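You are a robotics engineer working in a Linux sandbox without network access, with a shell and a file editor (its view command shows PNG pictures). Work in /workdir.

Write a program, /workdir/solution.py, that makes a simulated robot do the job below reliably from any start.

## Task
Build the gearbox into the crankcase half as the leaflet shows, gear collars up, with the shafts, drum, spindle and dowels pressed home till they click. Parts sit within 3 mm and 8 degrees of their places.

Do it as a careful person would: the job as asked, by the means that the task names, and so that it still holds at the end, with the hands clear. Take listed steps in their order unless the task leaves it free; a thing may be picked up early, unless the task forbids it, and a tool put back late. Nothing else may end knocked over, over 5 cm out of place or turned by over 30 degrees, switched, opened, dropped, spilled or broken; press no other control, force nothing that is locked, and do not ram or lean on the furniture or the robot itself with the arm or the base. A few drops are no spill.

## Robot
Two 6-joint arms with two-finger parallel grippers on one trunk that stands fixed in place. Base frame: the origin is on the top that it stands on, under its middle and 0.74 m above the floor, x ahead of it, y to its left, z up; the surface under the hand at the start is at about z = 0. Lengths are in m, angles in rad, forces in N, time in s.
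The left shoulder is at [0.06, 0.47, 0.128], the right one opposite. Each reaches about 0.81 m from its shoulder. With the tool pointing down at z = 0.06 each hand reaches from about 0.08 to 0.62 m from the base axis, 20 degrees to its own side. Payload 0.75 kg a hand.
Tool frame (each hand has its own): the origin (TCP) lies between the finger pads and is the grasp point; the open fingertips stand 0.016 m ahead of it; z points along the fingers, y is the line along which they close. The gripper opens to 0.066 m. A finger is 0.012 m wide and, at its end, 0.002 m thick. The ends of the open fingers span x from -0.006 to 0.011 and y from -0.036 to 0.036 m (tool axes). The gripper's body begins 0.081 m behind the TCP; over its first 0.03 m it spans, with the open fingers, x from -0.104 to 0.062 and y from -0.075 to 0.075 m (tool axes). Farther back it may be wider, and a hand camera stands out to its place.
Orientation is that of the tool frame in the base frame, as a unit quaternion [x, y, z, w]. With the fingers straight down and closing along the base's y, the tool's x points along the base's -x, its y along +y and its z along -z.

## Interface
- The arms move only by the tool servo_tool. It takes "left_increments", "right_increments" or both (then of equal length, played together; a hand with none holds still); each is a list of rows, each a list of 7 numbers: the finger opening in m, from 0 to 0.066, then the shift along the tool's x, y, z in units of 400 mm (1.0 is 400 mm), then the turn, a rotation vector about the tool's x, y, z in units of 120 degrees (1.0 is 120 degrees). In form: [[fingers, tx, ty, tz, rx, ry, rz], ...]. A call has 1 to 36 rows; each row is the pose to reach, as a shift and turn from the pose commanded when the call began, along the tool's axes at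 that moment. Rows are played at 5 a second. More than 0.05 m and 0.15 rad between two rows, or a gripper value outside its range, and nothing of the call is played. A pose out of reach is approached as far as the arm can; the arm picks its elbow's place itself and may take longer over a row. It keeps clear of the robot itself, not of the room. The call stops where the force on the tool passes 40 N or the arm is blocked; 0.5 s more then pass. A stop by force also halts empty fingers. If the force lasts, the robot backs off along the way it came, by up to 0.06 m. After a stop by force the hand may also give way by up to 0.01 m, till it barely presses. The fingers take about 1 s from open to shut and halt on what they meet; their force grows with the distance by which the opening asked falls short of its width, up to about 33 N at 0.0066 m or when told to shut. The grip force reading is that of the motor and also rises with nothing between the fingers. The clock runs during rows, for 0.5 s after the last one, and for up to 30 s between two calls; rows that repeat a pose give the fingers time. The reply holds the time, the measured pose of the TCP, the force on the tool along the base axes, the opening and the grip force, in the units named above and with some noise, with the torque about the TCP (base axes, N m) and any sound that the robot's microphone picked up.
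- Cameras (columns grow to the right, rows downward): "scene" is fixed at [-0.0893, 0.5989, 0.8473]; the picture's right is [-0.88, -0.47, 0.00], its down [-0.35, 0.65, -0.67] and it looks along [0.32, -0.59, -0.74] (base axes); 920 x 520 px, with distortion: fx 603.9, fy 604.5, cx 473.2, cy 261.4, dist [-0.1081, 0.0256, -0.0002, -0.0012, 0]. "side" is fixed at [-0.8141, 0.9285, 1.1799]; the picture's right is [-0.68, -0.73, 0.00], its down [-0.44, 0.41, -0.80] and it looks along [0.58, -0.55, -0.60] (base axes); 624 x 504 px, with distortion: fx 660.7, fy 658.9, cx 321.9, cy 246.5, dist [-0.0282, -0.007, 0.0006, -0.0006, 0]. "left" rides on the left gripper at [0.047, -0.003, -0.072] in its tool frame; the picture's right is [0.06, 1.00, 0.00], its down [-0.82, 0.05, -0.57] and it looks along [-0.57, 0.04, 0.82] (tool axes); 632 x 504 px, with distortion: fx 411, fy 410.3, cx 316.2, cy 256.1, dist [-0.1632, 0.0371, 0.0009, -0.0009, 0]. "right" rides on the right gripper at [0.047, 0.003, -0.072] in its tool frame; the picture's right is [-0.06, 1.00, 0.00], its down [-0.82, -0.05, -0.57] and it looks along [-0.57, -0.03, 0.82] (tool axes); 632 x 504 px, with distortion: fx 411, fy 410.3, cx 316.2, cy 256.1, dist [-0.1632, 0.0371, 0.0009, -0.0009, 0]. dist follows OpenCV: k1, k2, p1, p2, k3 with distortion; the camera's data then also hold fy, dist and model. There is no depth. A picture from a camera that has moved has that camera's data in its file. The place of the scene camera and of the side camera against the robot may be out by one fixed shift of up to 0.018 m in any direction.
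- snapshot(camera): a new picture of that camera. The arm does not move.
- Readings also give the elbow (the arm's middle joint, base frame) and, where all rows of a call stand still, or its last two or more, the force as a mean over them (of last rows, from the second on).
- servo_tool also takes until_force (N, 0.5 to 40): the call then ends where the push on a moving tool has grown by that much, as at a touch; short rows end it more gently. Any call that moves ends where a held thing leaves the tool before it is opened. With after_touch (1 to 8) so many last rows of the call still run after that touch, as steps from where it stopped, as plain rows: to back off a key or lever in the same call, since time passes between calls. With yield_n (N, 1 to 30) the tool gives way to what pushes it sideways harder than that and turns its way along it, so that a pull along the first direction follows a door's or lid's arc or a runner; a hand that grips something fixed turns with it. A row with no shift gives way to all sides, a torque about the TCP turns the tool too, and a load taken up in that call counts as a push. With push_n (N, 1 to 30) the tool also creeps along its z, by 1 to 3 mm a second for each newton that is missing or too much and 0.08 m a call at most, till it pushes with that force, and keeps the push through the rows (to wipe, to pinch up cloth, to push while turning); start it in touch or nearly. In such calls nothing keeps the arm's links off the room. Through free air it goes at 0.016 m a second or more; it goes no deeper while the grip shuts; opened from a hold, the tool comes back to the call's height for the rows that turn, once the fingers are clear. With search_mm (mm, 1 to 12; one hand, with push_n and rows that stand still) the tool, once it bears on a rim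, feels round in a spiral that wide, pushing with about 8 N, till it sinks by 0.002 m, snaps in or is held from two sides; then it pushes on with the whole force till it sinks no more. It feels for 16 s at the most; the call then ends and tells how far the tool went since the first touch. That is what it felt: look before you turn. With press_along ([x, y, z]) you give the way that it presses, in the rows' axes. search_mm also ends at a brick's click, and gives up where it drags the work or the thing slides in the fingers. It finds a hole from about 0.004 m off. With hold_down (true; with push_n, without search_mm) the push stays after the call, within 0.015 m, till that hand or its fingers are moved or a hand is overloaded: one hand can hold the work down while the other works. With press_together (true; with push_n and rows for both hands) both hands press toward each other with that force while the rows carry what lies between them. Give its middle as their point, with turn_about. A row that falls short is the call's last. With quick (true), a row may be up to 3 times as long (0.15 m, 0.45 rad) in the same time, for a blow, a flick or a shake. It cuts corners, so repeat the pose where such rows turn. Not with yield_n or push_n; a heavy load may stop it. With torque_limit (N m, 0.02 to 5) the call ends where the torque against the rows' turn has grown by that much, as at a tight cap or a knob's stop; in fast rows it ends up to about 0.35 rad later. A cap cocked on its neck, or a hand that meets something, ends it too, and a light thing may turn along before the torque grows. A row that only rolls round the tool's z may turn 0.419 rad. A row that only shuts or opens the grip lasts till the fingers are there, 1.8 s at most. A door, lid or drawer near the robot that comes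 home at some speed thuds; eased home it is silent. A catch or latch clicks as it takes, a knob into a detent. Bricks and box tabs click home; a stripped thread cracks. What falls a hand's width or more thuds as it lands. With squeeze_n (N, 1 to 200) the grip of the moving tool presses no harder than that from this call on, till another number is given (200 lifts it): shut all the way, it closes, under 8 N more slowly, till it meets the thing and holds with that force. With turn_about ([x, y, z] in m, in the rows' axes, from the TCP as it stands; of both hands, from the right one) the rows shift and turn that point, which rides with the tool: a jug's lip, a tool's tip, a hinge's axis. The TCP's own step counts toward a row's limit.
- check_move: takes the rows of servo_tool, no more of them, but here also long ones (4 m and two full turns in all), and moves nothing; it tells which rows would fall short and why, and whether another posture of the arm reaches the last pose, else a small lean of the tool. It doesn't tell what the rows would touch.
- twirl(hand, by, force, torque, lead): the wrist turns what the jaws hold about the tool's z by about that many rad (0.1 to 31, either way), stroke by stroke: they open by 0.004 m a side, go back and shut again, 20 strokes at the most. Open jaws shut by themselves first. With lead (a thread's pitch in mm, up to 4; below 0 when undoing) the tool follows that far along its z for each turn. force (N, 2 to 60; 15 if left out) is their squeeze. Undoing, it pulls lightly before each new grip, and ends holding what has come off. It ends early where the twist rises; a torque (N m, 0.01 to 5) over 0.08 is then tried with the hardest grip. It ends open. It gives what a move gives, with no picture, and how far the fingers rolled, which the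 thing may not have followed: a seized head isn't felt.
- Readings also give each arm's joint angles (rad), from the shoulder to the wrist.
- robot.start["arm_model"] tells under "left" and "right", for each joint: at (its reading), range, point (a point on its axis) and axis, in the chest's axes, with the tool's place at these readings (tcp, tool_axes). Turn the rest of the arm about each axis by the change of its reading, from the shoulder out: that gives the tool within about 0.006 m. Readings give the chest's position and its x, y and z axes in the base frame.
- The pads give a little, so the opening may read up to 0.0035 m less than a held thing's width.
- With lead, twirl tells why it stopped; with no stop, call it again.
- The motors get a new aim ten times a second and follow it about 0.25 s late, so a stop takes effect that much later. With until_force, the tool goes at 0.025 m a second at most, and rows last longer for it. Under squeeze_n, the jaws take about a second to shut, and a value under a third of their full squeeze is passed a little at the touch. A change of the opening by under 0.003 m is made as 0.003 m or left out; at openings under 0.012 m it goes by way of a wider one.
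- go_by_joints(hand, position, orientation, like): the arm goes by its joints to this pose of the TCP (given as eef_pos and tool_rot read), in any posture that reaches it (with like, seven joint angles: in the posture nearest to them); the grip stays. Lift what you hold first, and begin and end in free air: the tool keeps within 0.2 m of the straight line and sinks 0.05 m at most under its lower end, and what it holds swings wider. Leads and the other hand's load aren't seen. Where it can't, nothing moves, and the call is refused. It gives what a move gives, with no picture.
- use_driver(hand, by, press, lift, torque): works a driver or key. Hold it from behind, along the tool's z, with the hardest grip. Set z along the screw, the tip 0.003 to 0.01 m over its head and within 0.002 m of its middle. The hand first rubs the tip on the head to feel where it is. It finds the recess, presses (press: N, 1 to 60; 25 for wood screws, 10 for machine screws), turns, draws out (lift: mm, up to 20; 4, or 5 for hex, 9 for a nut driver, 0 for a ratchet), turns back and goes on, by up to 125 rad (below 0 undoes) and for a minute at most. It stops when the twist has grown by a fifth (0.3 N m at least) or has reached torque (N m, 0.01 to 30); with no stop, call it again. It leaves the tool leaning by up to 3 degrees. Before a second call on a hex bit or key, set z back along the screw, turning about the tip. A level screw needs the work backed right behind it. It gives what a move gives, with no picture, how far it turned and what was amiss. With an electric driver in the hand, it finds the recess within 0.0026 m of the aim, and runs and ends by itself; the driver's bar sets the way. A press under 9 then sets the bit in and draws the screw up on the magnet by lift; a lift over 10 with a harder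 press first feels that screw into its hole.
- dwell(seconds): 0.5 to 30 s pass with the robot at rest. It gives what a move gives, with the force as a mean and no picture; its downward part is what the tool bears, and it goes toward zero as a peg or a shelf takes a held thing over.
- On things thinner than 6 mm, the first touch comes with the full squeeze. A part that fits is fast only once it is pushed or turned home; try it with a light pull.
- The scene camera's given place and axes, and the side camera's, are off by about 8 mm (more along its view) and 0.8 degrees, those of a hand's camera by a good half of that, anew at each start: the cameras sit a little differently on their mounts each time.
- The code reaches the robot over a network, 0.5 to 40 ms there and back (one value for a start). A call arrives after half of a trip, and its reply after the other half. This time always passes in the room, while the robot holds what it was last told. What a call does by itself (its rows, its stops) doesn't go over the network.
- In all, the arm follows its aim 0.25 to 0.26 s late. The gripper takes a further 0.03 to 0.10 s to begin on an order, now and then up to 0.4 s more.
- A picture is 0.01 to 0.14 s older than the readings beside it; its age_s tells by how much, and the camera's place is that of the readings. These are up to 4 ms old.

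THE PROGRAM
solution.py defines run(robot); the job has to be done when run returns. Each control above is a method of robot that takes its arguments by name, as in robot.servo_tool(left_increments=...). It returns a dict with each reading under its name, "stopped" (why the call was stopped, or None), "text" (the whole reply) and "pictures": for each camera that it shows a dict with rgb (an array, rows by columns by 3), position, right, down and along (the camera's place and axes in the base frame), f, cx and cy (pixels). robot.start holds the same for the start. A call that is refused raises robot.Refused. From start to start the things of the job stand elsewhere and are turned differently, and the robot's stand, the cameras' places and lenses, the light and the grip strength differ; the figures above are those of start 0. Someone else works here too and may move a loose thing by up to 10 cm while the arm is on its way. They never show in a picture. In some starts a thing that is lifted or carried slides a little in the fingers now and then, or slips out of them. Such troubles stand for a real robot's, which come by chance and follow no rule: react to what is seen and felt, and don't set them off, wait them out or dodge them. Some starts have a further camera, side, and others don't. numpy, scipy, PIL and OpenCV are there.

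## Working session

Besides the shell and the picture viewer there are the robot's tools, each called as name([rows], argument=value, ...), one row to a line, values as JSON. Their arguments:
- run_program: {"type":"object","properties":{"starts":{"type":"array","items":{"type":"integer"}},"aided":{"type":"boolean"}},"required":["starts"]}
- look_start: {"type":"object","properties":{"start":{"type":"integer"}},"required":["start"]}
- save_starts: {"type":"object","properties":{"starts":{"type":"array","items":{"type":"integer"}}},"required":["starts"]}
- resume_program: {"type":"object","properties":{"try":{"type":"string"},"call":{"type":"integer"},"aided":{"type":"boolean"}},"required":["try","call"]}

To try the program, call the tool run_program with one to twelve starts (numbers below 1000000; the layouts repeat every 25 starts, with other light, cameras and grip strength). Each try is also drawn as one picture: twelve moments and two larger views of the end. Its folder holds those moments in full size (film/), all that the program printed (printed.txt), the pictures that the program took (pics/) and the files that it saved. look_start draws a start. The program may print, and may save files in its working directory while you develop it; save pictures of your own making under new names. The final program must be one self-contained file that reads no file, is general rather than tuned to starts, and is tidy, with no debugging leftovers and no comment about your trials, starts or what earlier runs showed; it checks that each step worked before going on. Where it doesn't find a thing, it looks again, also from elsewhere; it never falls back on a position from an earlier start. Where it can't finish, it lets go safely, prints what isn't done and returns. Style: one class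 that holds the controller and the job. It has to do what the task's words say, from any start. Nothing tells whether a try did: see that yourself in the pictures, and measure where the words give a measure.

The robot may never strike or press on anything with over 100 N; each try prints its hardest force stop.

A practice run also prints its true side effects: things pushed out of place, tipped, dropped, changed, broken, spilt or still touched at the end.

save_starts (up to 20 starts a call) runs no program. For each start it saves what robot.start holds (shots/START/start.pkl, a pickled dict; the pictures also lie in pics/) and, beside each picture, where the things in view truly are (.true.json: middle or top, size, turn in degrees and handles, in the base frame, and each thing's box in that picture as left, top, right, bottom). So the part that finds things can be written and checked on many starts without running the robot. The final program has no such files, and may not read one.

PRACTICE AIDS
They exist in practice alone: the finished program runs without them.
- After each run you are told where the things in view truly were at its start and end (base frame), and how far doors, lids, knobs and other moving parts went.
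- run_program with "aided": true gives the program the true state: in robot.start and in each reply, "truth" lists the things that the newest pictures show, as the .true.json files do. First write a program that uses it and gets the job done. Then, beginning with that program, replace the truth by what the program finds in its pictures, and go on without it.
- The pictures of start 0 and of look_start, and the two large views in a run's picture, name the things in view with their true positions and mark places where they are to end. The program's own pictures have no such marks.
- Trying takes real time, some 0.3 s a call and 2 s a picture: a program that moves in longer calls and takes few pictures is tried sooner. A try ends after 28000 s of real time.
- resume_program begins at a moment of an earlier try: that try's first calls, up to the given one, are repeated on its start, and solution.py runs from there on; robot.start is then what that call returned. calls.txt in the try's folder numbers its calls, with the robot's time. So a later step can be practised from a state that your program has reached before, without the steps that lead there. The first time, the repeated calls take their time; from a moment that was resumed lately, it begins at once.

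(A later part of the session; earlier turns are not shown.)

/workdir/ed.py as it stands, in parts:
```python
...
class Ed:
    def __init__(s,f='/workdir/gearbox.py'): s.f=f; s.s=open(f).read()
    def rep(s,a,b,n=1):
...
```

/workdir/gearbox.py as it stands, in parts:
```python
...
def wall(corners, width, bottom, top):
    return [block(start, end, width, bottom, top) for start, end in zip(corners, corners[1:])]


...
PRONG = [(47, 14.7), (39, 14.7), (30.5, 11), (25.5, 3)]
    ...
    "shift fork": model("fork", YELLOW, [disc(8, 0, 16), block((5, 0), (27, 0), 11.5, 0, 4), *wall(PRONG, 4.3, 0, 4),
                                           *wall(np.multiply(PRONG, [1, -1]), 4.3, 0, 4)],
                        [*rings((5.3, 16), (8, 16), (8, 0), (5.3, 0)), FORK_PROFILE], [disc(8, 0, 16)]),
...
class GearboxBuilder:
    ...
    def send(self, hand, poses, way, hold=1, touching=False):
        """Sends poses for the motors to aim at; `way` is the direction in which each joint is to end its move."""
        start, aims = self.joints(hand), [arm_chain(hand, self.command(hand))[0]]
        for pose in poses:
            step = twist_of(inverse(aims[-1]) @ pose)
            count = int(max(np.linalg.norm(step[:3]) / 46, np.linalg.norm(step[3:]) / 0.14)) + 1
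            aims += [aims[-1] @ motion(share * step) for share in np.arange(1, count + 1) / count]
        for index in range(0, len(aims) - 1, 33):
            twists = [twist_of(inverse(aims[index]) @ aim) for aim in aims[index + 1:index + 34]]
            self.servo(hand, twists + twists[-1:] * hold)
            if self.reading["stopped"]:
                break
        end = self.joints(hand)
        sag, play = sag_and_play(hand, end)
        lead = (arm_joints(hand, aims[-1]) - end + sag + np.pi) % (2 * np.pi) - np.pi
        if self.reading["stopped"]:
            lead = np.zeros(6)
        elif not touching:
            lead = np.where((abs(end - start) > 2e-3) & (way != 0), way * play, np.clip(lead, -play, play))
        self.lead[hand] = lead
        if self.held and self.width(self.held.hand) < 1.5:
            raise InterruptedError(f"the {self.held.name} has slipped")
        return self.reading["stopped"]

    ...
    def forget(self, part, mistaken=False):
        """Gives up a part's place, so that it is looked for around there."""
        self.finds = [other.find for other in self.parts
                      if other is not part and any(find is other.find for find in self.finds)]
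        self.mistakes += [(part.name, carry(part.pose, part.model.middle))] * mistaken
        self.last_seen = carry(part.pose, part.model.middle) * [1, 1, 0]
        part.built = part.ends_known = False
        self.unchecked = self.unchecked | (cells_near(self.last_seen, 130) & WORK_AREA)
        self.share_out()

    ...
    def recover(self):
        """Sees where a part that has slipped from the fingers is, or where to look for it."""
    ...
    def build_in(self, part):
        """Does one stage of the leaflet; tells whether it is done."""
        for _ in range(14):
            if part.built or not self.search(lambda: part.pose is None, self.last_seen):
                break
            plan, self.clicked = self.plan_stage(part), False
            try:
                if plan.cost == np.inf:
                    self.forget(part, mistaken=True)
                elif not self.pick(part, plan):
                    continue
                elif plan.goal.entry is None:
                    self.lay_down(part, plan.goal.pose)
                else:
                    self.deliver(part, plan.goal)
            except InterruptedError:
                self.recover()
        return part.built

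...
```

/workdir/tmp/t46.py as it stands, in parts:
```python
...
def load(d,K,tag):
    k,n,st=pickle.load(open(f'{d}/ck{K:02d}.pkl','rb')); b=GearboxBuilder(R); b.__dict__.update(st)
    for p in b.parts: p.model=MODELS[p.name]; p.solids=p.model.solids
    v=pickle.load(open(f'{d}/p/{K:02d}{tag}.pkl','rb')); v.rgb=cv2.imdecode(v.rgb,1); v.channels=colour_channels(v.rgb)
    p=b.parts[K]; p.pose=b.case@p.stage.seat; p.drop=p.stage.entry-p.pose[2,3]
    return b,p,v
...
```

run_program(starts=[245,247,249,250,253,256])

```text
start 245: the program ran to its end; ended at 1744 s after 907 calls; force stops 0; side effects: none; picture: runs/060_start245/film.png
truly, at the start (base frame, m): largest countershaft gear middle [0.156, -0.114, 0.008], turned -149.0 degrees; large countershaft gear middle [0.319, -0.349, 0.008], turned -127.0 degrees; small countershaft gear middle [0.237, -0.441, 0.008], turned 114.0 degrees; smallest countershaft gear middle [0.585, -0.304, 0.007], turned 36.0 degrees; small mainshaft gear middle [0.488, -0.062, 0.008], turned 8.0 degrees; medium mainshaft gear middle [0.199, 0.164, 0.008], turned 98.0 degrees; large mainshaft gear middle [0.312, 0.149, 0.007], turned 85.0 degrees; kick pinion middle [0.141, 0.301, 0.005], turned -11.0 degrees; shift fork middle [0.248, 0.246, 0.008], turned 76.0 degrees; shift fork middle [0.178, 0.014, 0.008], turned -116.0 degrees; thrust washer middle [0.476, -0.26, 0.025], turned -94.0 degrees; thrust washer middle [0.472, -0.315, 0.025], turned -94.0 degrees; oil strainer middle [0.425, -0.32, 0.033], turned -94.0 degrees; mainshaft middle [0.427, 0.299, 0.051], turned -90.0 degrees; countershaft middle [0.427, 0.249, 0.051], turned -90.0 degrees; shift drum middle [0.485, 0.115, 0.015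], turned -140.0 degrees
truly, at the end (base frame, m): largest countershaft gear middle [0.325, -0.09, 0.048], turned 134.0 degrees; large countershaft gear middle [0.325, -0.09, 0.064], turned 102.0 degrees; small countershaft gear middle [0.325, -0.09, 0.08], turned 34.0 degrees; smallest countershaft gear middle [0.325, -0.09, 0.095], turned 70.0 degrees; small mainshaft gear middle [0.325, -0.05, 0.064], turned -91.0 degrees; medium mainshaft gear middle [0.325, -0.05, 0.08], turned -149.0 degrees; large mainshaft gear middle [0.325, -0.05, 0.095], turned 173.0 degrees; kick pinion middle [0.301, -0.127, 0.05], turned -36.0 degrees; shift fork middle [0.344, -0.079, 0.074], turned -151.0 degrees; shift fork middle [0.344, -0.061, 0.09], turned 151.0 degrees; thrust washer middle [0.325, -0.09, 0.102], turned 7.0 degrees; thrust washer middle [0.325, -0.05, 0.102], turned 1.0 degrees; oil strainer middle [0.282, -0.028, 0.044], turned -90.0 degrees; mainshaft middle [0.325, -0.05, 0.073], turned 129.0 degrees; countershaft middle [0.325, -0.09, 0.073], turned 150.0 degrees; shift drum middle [0.388, -0.07, 0.068], turned -38.0 degrees
The gearbox is built.

start 247: the program ran to its end; ended at 2011 s after 1033 calls; force stops 0; side effects: none; picture: runs/060_start247/film.png
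truly, at the start (base frame, m): largest countershaft gear middle [0.095, -0.117, 0.008], turned -146.0 degrees; small countershaft gear middle [0.253, -0.381, 0.008], turned -118.0 degrees; smallest countershaft gear middle [0.188, -0.029, 0.007], turned -158.0 degrees; small mainshaft gear middle [0.096, 0.047, 0.008], turned 45.0 degrees; medium mainshaft gear middle [0.227, 0.241, 0.008], turned -9.0 degrees; large mainshaft gear middle [0.104, 0.23, 0.007], turned -166.0 degrees; kick pinion middle [0.46, 0.118, 0.005], turned 2.0 degrees; shift fork middle [0.57, 0.276, 0.008], turned -41.0 degrees; shift fork middle [0.184, 0.118, 0.008], turned -169.0 degrees; thrust washer middle [0.442, -0.263, 0.025], turned -99.0 degrees; thrust washer middle [0.433, -0.318, 0.025], turned -99.0 degrees; oil strainer middle [0.387, -0.319, 0.033], turned -99.0 degrees; mainshaft middle [0.404, 0.339, 0.051], turned -95.0 degrees; countershaft middle [0.4, 0.289, 0.051], turned -95.0 degrees; shift drum middle [0.423, -0.078, 0.023], turned -49.0 degrees; kick spindle middle [0.391, 0.18, 0.058], turned -95.0 degrees
truly, at the end (base frame, m): largest countershaft gear middle [0.325, -0.04, 0.048], turned 145.0 degrees; large countershaft gear middle [0.325, -0.04, 0.064], turned 102.0 degrees; small countershaft gear middle [0.325, -0.04, 0.08], turned 128.0 degrees; smallest countershaft gear middle [0.325, -0.04, 0.095], turned 136.0 degrees; small mainshaft gear middle [0.325, 0.0, 0.064], turned 126.0 degrees; medium mainshaft gear middle [0.325, 0.0, 0.08], turned 111.0 degrees; large mainshaft gear middle [0.325, 0.0, 0.095], turned -47.0 degrees; kick pinion middle [0.301, -0.078, 0.05], turned 68.0 degrees; shift fork middle [0.344, -0.01, 0.09], turned 151.0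 degrees; shift fork middle [0.344, -0.029, 0.074], turned -152.0 degrees; thrust washer middle [0.325, -0.04, 0.102], turned -19.0 degrees; thrust washer middle [0.325, 0.0, 0.102], turned 178.0 degrees; oil strainer middle [0.282, 0.022, 0.044], turned 90.0 degrees; mainshaft middle [0.325, 0.0, 0.073], turned 103.0 degrees; countershaft middle [0.325, -0.04, 0.073], turned 90.0 degrees; shift drum middle [0.388, -0.02, 0.068], turned 71.0 degrees
The gearbox is built.

start 249: the program ran to its end; ended at 1753 s after 908 calls; force stops 0; side effects: none; picture: runs/060_start249/film.png
truly, at the start (base frame, m): largest countershaft gear middle [0.256, -0.227, 0.008], turned 123.0 degrees; large countershaft gear middle [0.086, -0.291, 0.008], turned 156.0 degrees; small countershaft gear middle [0.552, -0.314, 0.008], turned -93.0 degrees; smallest countershaft gear middle [0.365, -0.376, 0.007], turned -20.0 degrees; small mainshaft gear middle [0.25, 0.208, 0.008], turned -116.0 degrees; medium mainshaft gear middle [0.082, 0.302, 0.008], turned -10.0 degrees; large mainshaft gear middle [0.168, 0.049, 0.007], turned 83.0 degrees; kick pinion middle [0.214, 0.305, 0.005], turned -70.0 degrees; shift fork middle [0.459, 0.142, 0.008], turned 79.0 degrees; shift fork middle [0.174, 0.17, 0.008], turned 86.0 degrees; thrust washer middle [0.453, -0.221, 0.025], turned -88.0 degrees; thrust washer middle [0.455, -0.277, 0.025], turned -88.0 degrees; oil strainer middle [0.409, -0.287, 0.033], turned -88.0 degrees; mainshaft middle [0.386, 0.367, 0.051], turned -92.0 degrees; countershaft middle [0.384, 0.317, 0.051], turned -92.0 degrees; shift drum middle [0.072, 0.175, 0.015], turned -153.0 degrees
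truly, at the end (base frame, m): largest countershaft gear middle [0.325, -0.04, 0.048], turned -69.0 degrees; large countershaft gear middle [0.325, -0.04, 0.064], turned -5.0 degrees; small countershaft gear middle [0.325, -0.04, 0.08], turned -46.0 degrees; smallest countershaft gear middle [0.325, -0.04, 0.095], turned 172.0 degrees; small mainshaft gear middle [0.325, 0.0, 0.064], turned 13.0 degrees; medium mainshaft gear middle [0.325, 0.0, 0.08], turned 129.0 degrees; large mainshaft gear middle [0.325, 0.0, 0.095], turned 175.0 degrees; kick pinion middle [0.302, -0.078, 0.05], turned -77.0 degrees; shift fork middle [0.344, -0.029, 0.074], turned -152.0 degrees; shift fork middle [0.344, -0.01, 0.09], turned 151.0 degrees; thrust washer middle [0.325, 0.0, 0.102], turned -41.0 degrees; thrust washer middle [0.325, -0.04, 0.102], turned 2.0 degrees; oil strainer middle [0.282, 0.022, 0.044], turned -91.0 degrees; mainshaft middle [0.325, 0.0, 0.073], turned 77.0 degrees; countershaft middle [0.325, -0.04, 0.073], turned 90.0 degrees; shift drum middle [0.388, -0.02, 0.068], turned -36.0 degrees
The gearbox is built.

start 250: the program ran to its end; ended at 1977 s after 1025 calls; force stops 0; side effects: none; picture: runs/060_start250/film.png
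truly, at the start (base frame, m): largest countershaft gear middle [0.065, -0.274, 0.008], turned -161.0 degrees; large countershaft gear middle [0.313, -0.366, 0.008], turned 164.0 degrees; small countershaft gear middle [0.149, -0.137, 0.008], turned 111.0 degrees; smallest countershaft gear middle [0.452, -0.411, 0.007], turned 64.0 degrees; small mainshaft gear middle [0.173, 0.156, 0.008], turned -2.0 degrees; medium mainshaft gear middle [0.284, 0.321, 0.008], turned -166.0 degrees; large mainshaft gear middle [0.105, 0.243, 0.007], turned -82.0 degrees; kick pinion middle [0.291, 0.155, 0.005], turned -154.0 degrees; shift fork middle [0.528, 0.308, 0.008], turned -20.0 degrees; shift fork middle [0.17, -0.042, 0.008], turned -30.0 degrees; thrust washer middle [0.446, -0.265, 0.025], turned -87.0 degrees; thrust washer middle [0.449, -0.321, 0.025], turned -87.0 degrees; oil strainer middle [0.403, -0.331, 0.033], turned -87.0 degrees; mainshaft middle [0.476, 0.184, 0.051], turned -88.0 degrees; countershaft middle [0.478, 0.134, 0.051], turned -88.0 degrees; shift drum middle [0.235, 0.048, 0.021], turned -179.0 degrees
truly, at the end (base frame, m): largest countershaft gear middle [0.325, -0.09, 0.048], turned 69.0 degrees; large countershaft gear middle [0.325, -0.09, 0.064], turned 45.0 degrees; small countershaft gear middle [0.325, -0.09, 0.08], turned 31.0 degrees; smallest countershaft gear middle [0.325, -0.089, 0.095], turned -137.0 degrees; small mainshaft gear middle [0.325, -0.05, 0.064], turned 98.0 degrees; medium mainshaft gear middle [0.325, -0.05, 0.08], turned 13.0 degrees; large mainshaft gear middle [0.325, -0.05, 0.095], turned 42.0 degrees; kick pinion middle [0.302, -0.128, 0.05], turned -173.0 degrees; shift fork middle [0.344, -0.079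, 0.074], turned -152.0 degrees; shift fork middle [0.344, -0.06, 0.09], turned 151.0 degrees; thrust washer middle [0.325, -0.05, 0.102], turned 11.0 degrees; thrust washer middle [0.325, -0.09, 0.102], turned 1.0 degrees; oil strainer middle [0.282, -0.028, 0.044], turned -89.0 degrees; mainshaft middle [0.325, -0.05, 0.073], turned -146.0 degrees; countershaft middle [0.325, -0.09, 0.073], turned -149.0 degrees; shift drum middle [0.388, -0.07, 0.068], turned -19.0 degrees
The gearbox is built.

start 253: the program ran to its end; ended at 1903 s after 1020 calls; force stops 0; side effects: none; picture: runs/060_start253/film.png
truly, at the start (base frame, m): largest countershaft gear middle [0.168, -0.218, 0.008], turned 89.0 degrees; large countershaft gear middle [0.612, -0.258, 0.008], turned -4.0 degrees; small countershaft gear middle [0.199, -0.353, 0.008], turned 31.0 degrees; smallest countershaft gear middle [0.359, -0.424, 0.007], turned 68.0 degrees; small mainshaft gear middle [0.602, 0.341, 0.008], turned -12.0 degrees; medium mainshaft gear middle [0.251, 0.0, 0.008], turned 156.0 degrees; large mainshaft gear middle [0.145, 0.223, 0.007], turned -76.0 degrees; kick pinion middle [0.514, 0.103, 0.005], turned 34.0 degrees; shift fork middle [0.234, 0.3, 0.008], turned -140.0 degrees; shift fork middle [0.137, 0.023, 0.008], turned 93.0 degrees; thrust washer middle [0.423, -0.24, 0.025], turned -101.0 degrees; thrust washer middle [0.413, -0.295, 0.025], turned -101.0 degrees; oil strainer middle [0.366, -0.294, 0.033], turned -101.0 degrees; mainshaft middle [0.497, 0.346, 0.051], turned -91.0 degrees; countershaft middle [0.496, 0.296, 0.051], turned -91.0 degrees; shift drum middle [0.376, 0.239, 0.015], turned -48.0 degrees
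truly, at the end (base frame, m): largest countershaft gear middle [0.375, -0.04, 0.048], turned -40.0 degrees; large countershaft gear middle [0.375, -0.04, 0.064], turned 32.0 degrees; small countershaft gear middle [0.375, -0.04, 0.08], turned -128.0 degrees; smallest countershaft gear middle [0.375, -0.04, 0.095], turned -102.0 degrees; small mainshaft gear middle [0.375, 0.0, 0.064], turned -80.0 degrees; medium mainshaft gear middle [0.375, 0.0, 0.08], turned 167.0 degrees; large mainshaft gear middle [0.375, 0.0, 0.095], turned 65.0 degrees; kick pinion middle [0.352, -0.078, 0.05], turned 76.0 degrees; shift fork middle [0.394, -0.011, 0.09], turned 151.0 degrees; shift fork middle [0.394, -0.029, 0.074], turned -152.0 degrees; thrust washer middle [0.375, 0.0, 0.102], turned -33.0 degrees; thrust washer middle [0.375, -0.04, 0.102], turned 131.0 degrees; oil strainer middle [0.332, 0.022, 0.044], turned 90.0 degrees; mainshaft middle [0.375, 0.0, 0.073], turned 146.0 degrees; countershaft middle [0.375, -0.04, 0.073], turned 151.0 degrees; shift drum middle [0.438, -0.02, 0.068], turned 72.0 degrees
The gearbox is built.

start 256: the program ran to its end; ended at 1805 s after 952 calls; force stops 0; side effects: none; picture: runs/060_start256/film.png
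truly, at the start (base frame, m): largest countershaft gear middle [0.219, -0.204, 0.008], turned 96.0 degrees; large countershaft gear middle [0.105, -0.031, 0.008], turned 88.0 degrees; small countershaft gear middle [0.315, -0.359, 0.008], turned 63.0 degrees; smallest countershaft gear middle [0.568, -0.325, 0.007], turned 1.0 degrees; small mainshaft gear middle [0.219, 0.176, 0.008], turned -156.0 degrees; medium mainshaft gear middle [0.305, 0.198, 0.008], turned -120.0 degrees; large mainshaft gear middle [0.27, 0.315, 0.007], turned -94.0 degrees; kick pinion middle [0.194, 0.253, 0.005], turned 144.0 degrees; shift fork middle [0.163, 0.043, 0.008], turned -90.0 degrees; shift fork middle [0.084, 0.071, 0.008], turned -20.0 degrees; thrust washer middle [0.448, -0.202, 0.025], turned -90.0 degrees; thrust washer middle [0.448, -0.258, 0.025], turned -90.0 degrees; oil strainer middle [0.402, -0.266, 0.033], turned -90.0 degrees; mainshaft middle [0.43, 0.356, 0.051], turned -89.0 degrees; countershaft middle [0.431, 0.306, 0.051], turned -89.0 degrees; shift drum middle [0.421, 0.095, 0.023], turned 141.0 degrees
truly, at the end (base frame, m): largest countershaft gear middle [0.325, -0.04, 0.048], turned -103.0 degrees; large countershaft gear middle [0.325, -0.04, 0.064], turned 19.0 degrees; small countershaft gear middle [0.325, -0.04, 0.08], turned -106.0 degrees; smallest countershaft gear middle [0.325, -0.04, 0.095], turned 74.0 degrees; small mainshaft gear middle [0.325, 0.0, 0.064], turned -37.0 degrees; medium mainshaft gear middle [0.325, 0.0, 0.08], turned -30.0 degrees; large mainshaft gear middle [0.325, 0.0, 0.095], turned 85.0 degrees; kick pinion middle [0.301, -0.078, 0.05], turned -135.0 degrees; shift fork middle [0.344, -0.01, 0.09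], turned 151.0 degrees; shift fork middle [0.344, -0.029, 0.074], turned -151.0 degrees; thrust washer middle [0.325, -0.04, 0.102], turned 11.0 degrees; thrust washer middle [0.325, 0.0, 0.102], turned -21.0 degrees; oil strainer middle [0.282, 0.022, 0.044], turned -91.0 degrees; mainshaft middle [0.325, 0.0, 0.073], turned 98.0 degrees; countershaft middle [0.325, -0.04, 0.073], turned 140.0 degrees; shift drum middle [0.388, -0.02, 0.068], turned 31.0 degrees
The gearbox is built.
```

View /workdir/runs/060_start245/film.png

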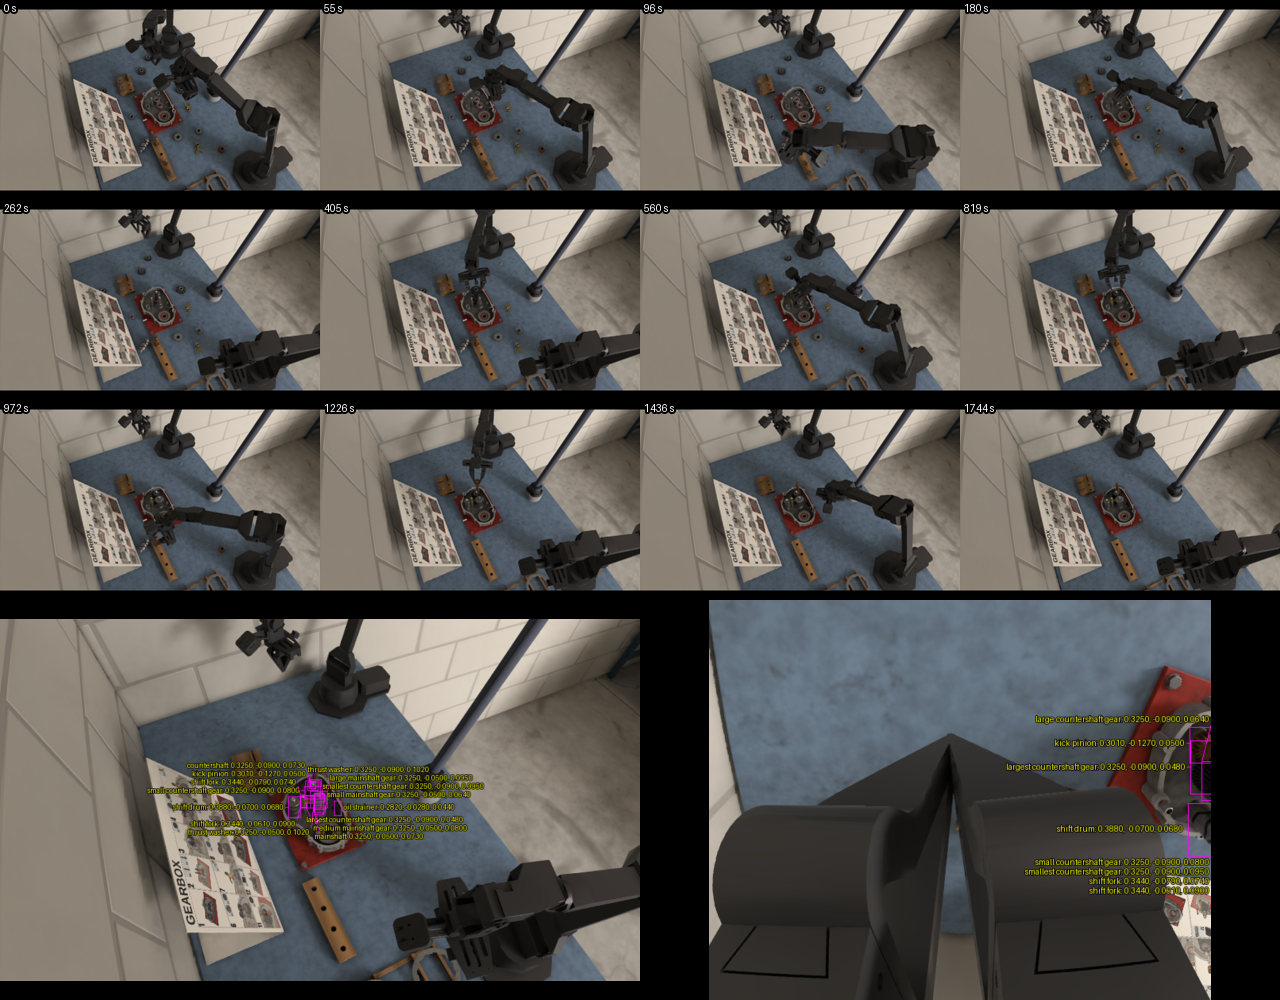

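```bash
cd /workdir; ls runs/060_start245 runs/060_start245/film; ls runs/060_start245/pics | tail -5; head -20 runs/060_start245/calls.txt; grep -il snap runs/060_start245/*.txt; cat chk.sh; df -h . | tail -1
```

```text
runs/060_start245:
calls.txt
film
film.png
pics
printed.txt
solution.py

runs/060_start245/film:
00_0s.png
01_55s.png
02_96s.png
03_180s.png
04_262s.png
05_405s.png
06_560s.png
07_819s.png
08_972s.png
09_1226s.png
10_1436s.png
11_1744s.png
943_right.png
954_right.json
954_right.png
957_right.json
957_right.png
1 3.8 s servo_tool
2 6.9 s servo_tool
3 7.0 s snapshot
4 9.8 s servo_tool
5 9.8 s snapshot
6 12.8 s servo_tool
7 12.8 s snapshot
8 17.2 s servo_tool
9 17.2 s snapshot
10 20.1 s servo_tool
11 20.2 s snapshot
12 23.2 s servo_tool
13 23.2 s snapshot
14 26.8 s servo_tool
15 26.8 s snapshot
16 33.6 s servo_tool
17 33.6 s snapshot
18 37.9 s servo_tool
19 41.8 s servo_tool
20 41.8 s snapshot
runs/060_start245/calls.txt
#!/bin/bash
cd /workdir; python taps.py $1 | cut -c1-220
for d in runs/$1_start*; do echo "== $d snaps $(grep -ac snap $d/log.txt)"; grep -a -E "SLIPPED|FORGET|NOT SEEN|MISSING|pop|thud|force" $d/log.txt | cut -c1-150 | head -${2:-12}; done
/dev/vda        252G   20G   62G  25% /
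```

```bash
cd /workdir && cat > tmp/gaps.py <<'EOF'
"""Lists snapshots after the survey that were taken as search views (far from the work, fingers wide open)."""
import sys, glob, json, re, numpy as np
run = sys.argv[1]
for d in sorted(glob.glob(f"runs/{run}_start*")):
    calls = [l.split() for l in open(d + "/calls.txt")]
    t = np.array([float(c[1]) for c in calls])
    out = []
    for i, c in enumerate(calls[:-1]):
        if c[3] == "snapshot":
            js = glob.glob(f"{d}/pics/{int(c[0]):03d}_*.json")
            if not js:
                continue
            j = json.load(open(js[0]))
            p = np.array(j["position"]) * 1000
            if p[2] > 195 and t[i] > 150:
                out.append(f"{c[0]}@{t[i]:.0f}s z{p[2]:.0f} ({p[0]:.0f},{p[1]:.0f})")
    print(d, len(out))
    print("   ", "; ".join(out))
EOF
cat runs/060_start245/pics/954_right.json | head -40; ls runs/060_start245/pics | wc -l; python tmp/gaps.py 060 | cut -c1-1500
```

```text
{"position": [0.3985, -0.1713, 0.1776], "right": [0.8819, 0.4693, -0.0458], "down": [0.4528, -0.8699, -0.1957], "along": [-0.1317, 0.1519, -0.9796], "f": 411.0, "cx": 316.2, "cy": 256.1, "fy": 410.3, "dist": [-0.1632, 0.0371, 0.0009, -0.0009, 0], "model": "radial", "age_s": 0.021}340
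runs/060_start245 8
    67@155s z305 (124,-83); 209@400s z205 (286,3); 244@453s z249 (336,-62); 246@460s z229 (336,-61); 332@614s z208 (301,16); 458@848s z201 (301,18); 620@1170s z214 (419,-99); 700@1301s z224 (259,-192)
runs/060_start247 11
    67@159s z295 (128,-74); 75@168s z300 (341,-369); 80@182s z295 (607,-352); 216@421s z208 (312,80); 253@481s z254 (329,-34); 255@484s z230 (330,-38); 397@752s z241 (252,-364); 509@972s z208 (300,75); 587@1115s z204 (323,-56); 785@1524s z219 (259,-129); 806@1593s z214 (257,-130)
runs/060_start249 6
    67@157s z325 (132,-85); 77@174s z326 (489,-218); 182@360s z226 (310,-113); 274@513s z257 (336,-52); 432@809s z200 (340,-32); 678@1296s z214 (435,-68)
runs/060_start250 6
    83@183s z245 (400,-42); 85@185s z242 (246,-98); 497@923s z252 (327,-59); 565@1089s z228 (316,-143); 567@1091s z208 (318,-142); 578@1106s z196 (315,-143)
runs/060_start253 3
    67@152s z323 (126,-78); 506@930s z247 (144,224); 621@1147s z211 (330,-76)
runs/060_start256 7
    67@158s z299 (128,-84); 235@464s z205 (294,59); 366@699s z215 (363,-139); 535@1014s z204 (301,-100); 570@1069s z211 (305,-49); 618@1177s z202 (347,-91); 765@1453s z197 (241,-179)
```

```bash
cd /workdir && cat > tmp/ends.py <<'EOF'
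import sys, glob, cv2, numpy as np
tiles = []
for d in sorted(glob.glob(f"runs/{sys.argv[1]}_start*")):
    im = cv2.imread(sorted(glob.glob(d + "/film/*.png"))[-1])
    red = (im[..., 2].astype(int) - im[..., 1] > 55) & (im[..., 2] > 1.9 * im[..., 1].astype(int))
    n, lab, st, cen = cv2.connectedComponentsWithStats(cv2.dilate(red.astype(np.uint8), np.ones((15, 15))))
    k = 1 + st[1:, 4].argmax()
    x, y = st[k, 0] + st[k, 2] // 2, st[k, 1] + st[k, 3] // 2
    crop = cv2.resize(cv2.getRectSubPix(im, (170, 170), (float(x), float(y - 12))), None, fx=3, fy=3, interpolation=cv2.INTER_CUBIC)
    crop = np.uint8(255 * (crop / 255) ** 0.7)
    cv2.putText(crop, d.split("_")[-1], (5, 20), 0, 0.7, (0, 255, 255), 2)
    tiles.append(crop)
while len(tiles) % 3:
    tiles.append(0 * tiles[0])
cv2.imwrite("tmp/m.png", np.vstack([np.hstack(tiles[i:i + 3]) for i in range(0, len(tiles), 3)]))
EOF
python tmp/ends.py 060
```

```text
(no output)
```

View /workdir/tmp/m.png

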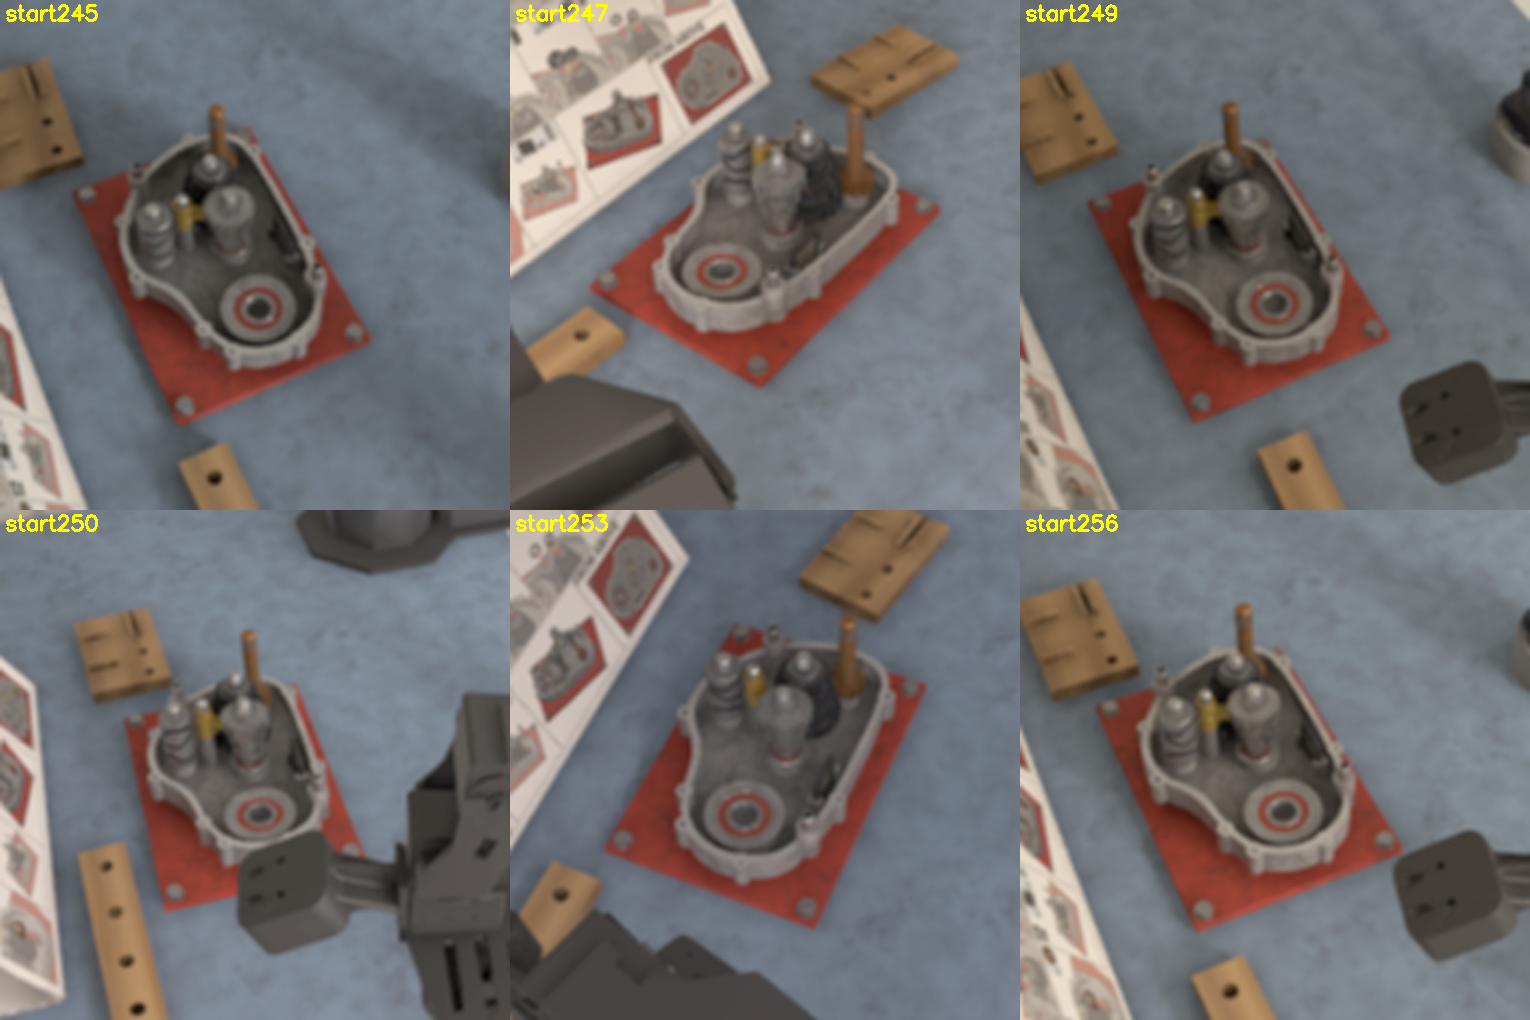

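```bash
cd /workdir && python - <<'EOF'
s = open('gearbox.py').read()
def rep(a, b):
    global s
    assert s.count(a) == 1, a
    s = s.replace(a, b)
rep('raise InterruptedError(f"the {self.held.name} has slipped")', 'raise InterruptedError(f"The {self.held.name} has slipped from the fingers.")')
rep('''            except InterruptedError:
                self.recover()''', '''            except InterruptedError as slip:
                print(slip)
                self.recover()''')
rep('''so that it is looked for around there."""
''', '''so that it is looked for around there."""
        print(f"Looking for the {part.name} again.")
''')
rep('''                                           *wall(np.multiply(PRONG''', '''                                         *wall(np.multiply(PRONG''')
open('gearbox.py', 'w').write(s)
EOF
cp gearbox.py tmp/gearbox_v18.py; diff tmp/gearbox_v17.py gearbox.py; cat tmp/devwrap.py; cp tmp/devwrap.py solution.py
```

```text
311c311
<                                            *wall(np.multiply(PRONG, [1, -1]), 4.3, 0, 4)],
---
>                                          *wall(np.multiply(PRONG, [1, -1]), 4.3, 0, 4)],
966c966
<             raise InterruptedError(f"the {self.held.name} has slipped")
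---
>             raise InterruptedError(f"The {self.held.name} has slipped from the fingers.")
1644a1645
>         print(f"Looking for the {part.name} again.")
1982c1983,1984
<             except InterruptedError:
---
>             except InterruptedError as slip:
>                 print(slip)
import sys; sys.path.insert(0,'/workdir')
from exp import *
def run(robot): main(robot)
```

run_program(starts=[254,271,273,276,277,280])

```text
start 254: the program ran to its end; ended at 1850 s after 984 calls; force stops 0; side effects: none; picture: runs/061_start254/film.png
truly, at the start (base frame, m): largest countershaft gear middle [0.332, -0.308, 0.008], turned 134.0 degrees; large countershaft gear middle [0.142, -0.192, 0.008], turned 57.0 degrees; small countershaft gear middle [0.223, -0.292, 0.008], turned 37.0 degrees; smallest countershaft gear middle [0.519, -0.453, 0.007], turned -6.0 degrees; small mainshaft gear middle [0.522, 0.003, 0.008], turned -145.0 degrees; medium mainshaft gear middle [0.17, 0.215, 0.008], turned 105.0 degrees; large mainshaft gear middle [0.24, 0.017, 0.007], turned -37.0 degrees; kick pinion middle [0.259, 0.267, 0.005], turned -24.0 degrees; shift fork middle [0.3, 0.142, 0.008], turned -1.0 degrees; shift fork middle [0.592, 0.24, 0.008], turned 145.0 degrees; thrust washer middle [0.523, -0.273, 0.025], turned -100.0 degrees; thrust washer middle [0.513, -0.329, 0.025], turned -100.0 degrees; oil strainer middle [0.466, -0.329, 0.033], turned -100.0 degrees; mainshaft middle [0.513, 0.301, 0.051], turned -108.0 degrees; countershaft middle [0.498, 0.253, 0.051], turned -108.0 degrees; shift drum middle [0.141, -0.021, 0.015], turned 175.0 degrees
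truly, at the end (base frame, m): largest countershaft gear middle [0.375, -0.09, 0.048], turned -32.0 degrees; large countershaft gear middle [0.375, -0.09, 0.064], turned -64.0 degrees; small countershaft gear middle [0.375, -0.09, 0.08], turned -122.0 degrees; smallest countershaft gear middle [0.375, -0.09, 0.095], turned 126.0 degrees; small mainshaft gear middle [0.375, -0.05, 0.064], turned -175.0 degrees; medium mainshaft gear middle [0.375, -0.05, 0.08], turned -124.0 degrees; large mainshaft gear middle [0.375, -0.05, 0.095], turned -14.0 degrees; kick pinion middle [0.351, -0.127, 0.05], turned -103.0 degrees; shift fork middle [0.394, -0.08, 0.074], turned -150.0 degrees; shift fork middle [0.394, -0.06, 0.09], turned 151.0 degrees; thrust washer middle [0.375, -0.05, 0.102], turned 11.0 degrees; thrust washer middle [0.375, -0.09, 0.102], turned -19.0 degrees; oil strainer middle [0.332, -0.028, 0.044], turned -89.0 degrees; mainshaft middle [0.375, -0.05, 0.073], turned 142.0 degrees; countershaft middle [0.375, -0.09, 0.073], turned 151.0 degrees; shift drum middle [0.438, -0.07, 0.068], turned -25.0 degrees
Looking for the case dowel again.
The gearbox is built.

start 271: the program ran to its end; ended at 2282 s after 1177 calls; force stops 0; side effects: none; picture: runs/061_start271/film.png
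truly, at the start (base frame, m): largest countershaft gear middle [0.244, -0.329, 0.008], turned -107.0 degrees; large countershaft gear middle [0.14, -0.162, 0.008], turned 28.0 degrees; small countershaft gear middle [0.351, -0.323, 0.008], turned 15.0 degrees; smallest countershaft gear middle [0.207, -0.043, 0.007], turned -8.0 degrees; small mainshaft gear middle [0.281, -0.049, 0.008], turned -1.0 degrees; medium mainshaft gear middle [0.426, 0.194, 0.008], turned 165.0 degrees; large mainshaft gear middle [0.575, 0.35, 0.007], turned -134.0 degrees; kick pinion middle [0.412, 0.254, 0.005], turned 146.0 degrees; shift fork middle [0.107, 0.1, 0.008], turned -5.0 degrees; shift fork middle [0.182, 0.057, 0.008], turned 101.0 degrees; thrust washer middle [0.495, -0.219, 0.025], turned -102.0 degrees; thrust washer middle [0.483, -0.274, 0.025], turned -102.0 degrees; oil strainer middle [0.437, -0.273, 0.033], turned -102.0 degrees; mainshaft middle [0.485, 0.345, 0.051], turned -90.0 degrees; countershaft middle [0.485, 0.295, 0.051], turned -90.0 degrees; shift drum middle [0.314, 0.284, 0.015], turned -28.0 degrees
truly, at the end (base frame, m): largest countershaft gear middle [0.375, -0.04, 0.048], turned 133.0 degrees; large countershaft gear middle [0.375, -0.04, 0.064], turned -64.0 degrees; small countershaft gear middle [0.375, -0.04, 0.08], turned -166.0 degrees; smallest countershaft gear middle [0.375, -0.04, 0.095], turned -89.0 degrees; small mainshaft gear middle [0.375, 0.0, 0.064], turned -87.0 degrees; medium mainshaft gear middle [0.375, 0.0, 0.08], turned 81.0 degrees; large mainshaft gear middle [0.375, 0.0, 0.095], turned 167.0 degrees; kick pinion middle [0.351, -0.078, 0.05], turned 53.0 degrees; shift fork middle [0.394, -0.029, 0.074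], turned -151.0 degrees; shift fork middle [0.394, -0.01, 0.09], turned 150.0 degrees; thrust washer middle [0.375, 0.0, 0.102], turned -30.0 degrees; thrust washer middle [0.375, -0.04, 0.102], turned 19.0 degrees; oil strainer middle [0.332, 0.022, 0.044], turned -90.0 degrees; mainshaft middle [0.375, 0.0, 0.073], turned 154.0 degrees; countershaft middle [0.375, -0.04, 0.073], turned 163.0 degrees; shift drum middle [0.438, -0.02, 0.068], turned 51.0 degrees
Looking for the smallest countershaft gear again.
The smallest countershaft gear has slipped from the fingers.
Looking for the smallest countershaft gear again.
The gearbox is built.

start 273: the program ran to its end; ended at 1935 s after 1008 calls; force stops 0; side effects: none; picture: runs/061_start273/film.png
truly, at the start (base frame, m): largest countershaft gear middle [0.599, -0.301, 0.008], turned -49.0 degrees; large countershaft gear middle [0.384, -0.286, 0.008], turned -179.0 degrees; small countershaft gear middle [0.226, -0.14, 0.008], turned 119.0 degrees; smallest countershaft gear middle [0.137, -0.132, 0.007], turned 47.0 degrees; small mainshaft gear middle [0.28, 0.188, 0.008], turned 88.0 degrees; medium mainshaft gear middle [0.175, 0.236, 0.008], turned 161.0 degrees; large mainshaft gear middle [0.307, 0.35, 0.007], turned 59.0 degrees; kick pinion middle [0.193, 0.305, 0.005], turned 134.0 degrees; shift fork middle [0.224, -0.056, 0.008], turned 76.0 degrees; shift fork middle [0.561, 0.366, 0.008], turned 2.0 degrees; thrust washer middle [0.502, -0.212, 0.025], turned -84.0 degrees; thrust washer middle [0.507, -0.268, 0.025], turned -84.0 degrees; oil strainer middle [0.462, -0.28, 0.033], turned -84.0 degrees; mainshaft middle [0.467, 0.358, 0.051], turned -111.0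 degrees; countershaft middle [0.449, 0.312, 0.051], turned -111.0 degrees; shift drum middle [0.541, 0.18, 0.015], turned -46.0 degrees
truly, at the end (base frame, m): largest countershaft gear middle [0.375, -0.04, 0.048], turned 13.0 degrees; large countershaft gear middle [0.375, -0.04, 0.064], turned -67.0 degrees; small countershaft gear middle [0.375, -0.04, 0.08], turned 30.0 degrees; smallest countershaft gear middle [0.375, -0.04, 0.095], turned -23.0 degrees; small mainshaft gear middle [0.375, 0.0, 0.064], turned -152.0 degrees; medium mainshaft gear middle [0.375, 0.0, 0.08], turned -68.0 degrees; large mainshaft gear middle [0.375, 0.0, 0.095], turned -124.0 degrees; kick pinion middle [0.351, -0.078, 0.05], turned 59.0 degrees; shift fork middle [0.394, -0.01, 0.09], turned 150.0 degrees; shift fork middle [0.394, -0.029, 0.074], turned -152.0 degrees; thrust washer middle [0.375, -0.04, 0.102], turned -30.0 degrees; thrust washer middle [0.375, 0.0, 0.102], turned -30.0 degrees; oil strainer middle [0.332, 0.022, 0.044], turned -90.0 degrees; mainshaft middle [0.375, 0.0, 0.073], turned 117.0 degrees; countershaft middle [0.375, -0.04, 0.073], turned 162.0 degrees; shift drum middle [0.438, -0.02, 0.068], turned -37.0 degrees
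The gearbox is built.

start 276: the program ran to its end; ended at 1651 s after 900 calls; force stops 0; side effects: none; picture: runs/061_start276/film.png
truly, at the start (base frame, m): largest countershaft gear middle [0.289, -0.195, 0.008], turned -159.0 degrees; large countershaft gear middle [0.288, -0.274, 0.008], turned -180.0 degrees; small countershaft gear middle [0.216, -0.373, 0.008], turned -179.0 degrees; smallest countershaft gear middle [0.132, -0.124, 0.007], turned -30.0 degrees; small mainshaft gear middle [0.188, 0.139, 0.008], turned -82.0 degrees; medium mainshaft gear middle [0.094, 0.166, 0.008], turned 177.0 degrees; large mainshaft gear middle [0.527, -0.025, 0.007], turned -93.0 degrees; kick pinion middle [0.225, 0.257, 0.005], turned 15.0 degrees; shift fork middle [0.19, 0.057, 0.008], turned 11.0 degrees; shift fork middle [0.369, 0.254, 0.008], turned 111.0 degrees; thrust washer middle [0.456, -0.271, 0.025], turned -98.0 degrees; thrust washer middle [0.448, -0.327, 0.025], turned -98.0 degrees; oil strainer middle [0.401, -0.328, 0.033], turned -98.0 degrees; mainshaft middle [0.448, 0.37, 0.051], turned -89.0 degrees; countershaft middle [0.448, 0.32, 0.051], turned -89.0 degrees; shift drum middle [0.624, 0.348, 0.015], turned 101.0 degrees
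truly, at the end (base frame, m): largest countershaft gear middle [0.375, -0.04, 0.048], turned -9.0 degrees; large countershaft gear middle [0.375, -0.04, 0.064], turned -11.0 degrees; small countershaft gear middle [0.375, -0.04, 0.08], turned 71.0 degrees; smallest countershaft gear middle [0.375, -0.04, 0.095], turned -112.0 degrees; small mainshaft gear middle [0.375, 0.0, 0.064], turned 5.0 degrees; medium mainshaft gear middle [0.375, 0.0, 0.08], turned -92.0 degrees; large mainshaft gear middle [0.375, 0.0, 0.095], turned -62.0 degrees; kick pinion middle [0.352, -0.078, 0.05], turned -79.0 degrees; shift fork middle [0.394, -0.03, 0.074], turned -151.0 degrees; shift fork middle [0.394, -0.01, 0.09], turned 150.0 degrees; thrust washer middle [0.375, -0.04, 0.102], turned -40.0 degrees; thrust washer middle [0.375, 0.0, 0.102], turned -17.0 degrees; oil strainer middle [0.332, 0.022, 0.044], turned 91.0 degrees; mainshaft middle [0.375, 0.0, 0.073], turned 123.0 degrees; countershaft middle [0.375, -0.04, 0.073], turned 151.0 degrees; shift drum middle [0.438, -0.02, 0.068], turned 59.0 degrees
The gearbox is built.

start 277: the program ran to its end; ended at 1667 s after 901 calls; force stops 0; side effects: none; picture: runs/061_start277/film.png
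truly, at the start (base frame, m): largest countershaft gear middle [0.177, -0.093, 0.008], turned 113.0 degrees; large countershaft gear middle [0.22, -0.19, 0.008], turned -56.0 degrees; small countershaft gear middle [0.213, -0.34, 0.008], turned -80.0 degrees; smallest countershaft gear middle [0.512, -0.389, 0.007], turned 168.0 degrees; small mainshaft gear middle [0.273, -0.112, 0.008], turned 51.0 degrees; medium mainshaft gear middle [0.276, 0.243, 0.008], turned -151.0 degrees; large mainshaft gear middle [0.229, 0.085, 0.007], turned 102.0 degrees; kick pinion middle [0.587, 0.268, 0.005], turned -76.0 degrees; shift fork middle [0.118, 0.295, 0.008], turned -55.0 degrees; shift fork middle [0.521, 0.005, 0.008], turned -123.0 degrees; thrust washer middle [0.408, -0.262, 0.025], turned -101.0 degrees; thrust washer middle [0.398, -0.317, 0.025], turned -101.0 degrees; oil strainer middle [0.351, -0.317, 0.033], turned -101.0 degrees; mainshaft middle [0.464, 0.343, 0.051], turned -97.0 degrees; countershaft middle [0.458, 0.293, 0.051], turned -97.0 degrees; shift drum middle [0.151, 0.088, 0.015], turned -58.0 degrees
truly, at the end (base frame, m): largest countershaft gear middle [0.375, -0.04, 0.048], turned 31.0 degrees; large countershaft gear middle [0.375, -0.04, 0.064], turned 172.0 degrees; small countershaft gear middle [0.375, -0.04, 0.08], turned 139.0 degrees; smallest countershaft gear middle [0.375, -0.04, 0.095], turned -72.0 degrees; small mainshaft gear middle [0.375, 0.0, 0.064], turned 17.0 degrees; medium mainshaft gear middle [0.375, 0.0, 0.08], turned -33.0 degrees; large mainshaft gear middle [0.375, 0.0, 0.095], turned 159.0 degrees; kick pinion middle [0.351, -0.077, 0.05], turned -158.0 degrees; shift fork middle [0.394, -0.01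, 0.09], turned 152.0 degrees; shift fork middle [0.394, -0.029, 0.074], turned -152.0 degrees; thrust washer middle [0.375, -0.04, 0.102], turned 149.0 degrees; thrust washer middle [0.375, 0.0, 0.102], turned 161.0 degrees; oil strainer middle [0.332, 0.022, 0.044], turned 90.0 degrees; mainshaft middle [0.375, 0.0, 0.073], turned 130.0 degrees; countershaft middle [0.375, -0.04, 0.073], turned 153.0 degrees; shift drum middle [0.438, -0.02, 0.068], turned -48.0 degrees
Looking for the medium mainshaft gear again.
The gearbox is built.

start 280: the program ran to its end; ended at 2302 s after 1268 calls; force stops 0; side effects: none; picture: runs/061_start280/film.png
truly, at the start (base frame, m): largest countershaft gear middle [0.437, -0.386, 0.008], turned 146.0 degrees; large countershaft gear middle [0.06, -0.117, 0.008], turned 46.0 degrees; small countershaft gear middle [0.215, -0.243, 0.008], turned 92.0 degrees; smallest countershaft gear middle [0.282, -0.221, 0.007], turned 0.0 degrees; small mainshaft gear middle [0.334, 0.314, 0.008], turned 92.0 degrees; medium mainshaft gear middle [0.312, 0.259, 0.008], turned 22.0 degrees; large mainshaft gear middle [0.102, 0.056, 0.007], turned -81.0 degrees; kick pinion middle [0.172, 0.171, 0.005], turned -123.0 degrees; shift fork middle [0.281, 0.186, 0.008], turned -29.0 degrees; shift fork middle [0.213, -0.054, 0.008], turned -44.0 degrees; thrust washer middle [0.58, -0.238, 0.025], turned -86.0 degrees; thrust washer middle [0.584, -0.294, 0.025], turned -86.0 degrees; oil strainer middle [0.539, -0.305, 0.033], turned -86.0 degrees; mainshaft middle [0.494, 0.335, 0.051], turned -81.0 degrees; countershaft middle [0.501, 0.286, 0.051], turned -81.0 degrees; shift drum middle [0.428, 0.192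, 0.015], turned 123.0 degrees
truly, at the end (base frame, m): largest countershaft gear middle [0.375, -0.04, 0.048], turned -73.0 degrees; large countershaft gear middle [0.375, -0.04, 0.064], turned -46.0 degrees; small countershaft gear middle [0.375, -0.04, 0.08], turned -62.0 degrees; smallest countershaft gear middle [0.375, -0.04, 0.095], turned -121.0 degrees; small mainshaft gear middle [0.375, 0.0, 0.064], turned -80.0 degrees; medium mainshaft gear middle [0.375, 0.0, 0.08], turned -95.0 degrees; large mainshaft gear middle [0.375, 0.0, 0.095], turned 9.0 degrees; kick pinion middle [0.351, -0.078, 0.05], turned -180.0 degrees; shift fork middle [0.394, -0.011, 0.09], turned 151.0 degrees; shift fork middle [0.394, -0.03, 0.074], turned -150.0 degrees; thrust washer middle [0.375, -0.04, 0.102], turned -30.0 degrees; thrust washer middle [0.375, 0.0, 0.102], turned -31.0 degrees; oil strainer middle [0.332, 0.022, 0.044], turned -90.0 degrees; mainshaft middle [0.375, 0.0, 0.073], turned 178.0 degrees; countershaft middle [0.375, -0.04, 0.073], turned -168.0 degrees; shift drum middle [0.438, -0.02, 0.068], turned 60.0 degrees
Looking for the medium mainshaft gear again.
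The gearbox is built.
```

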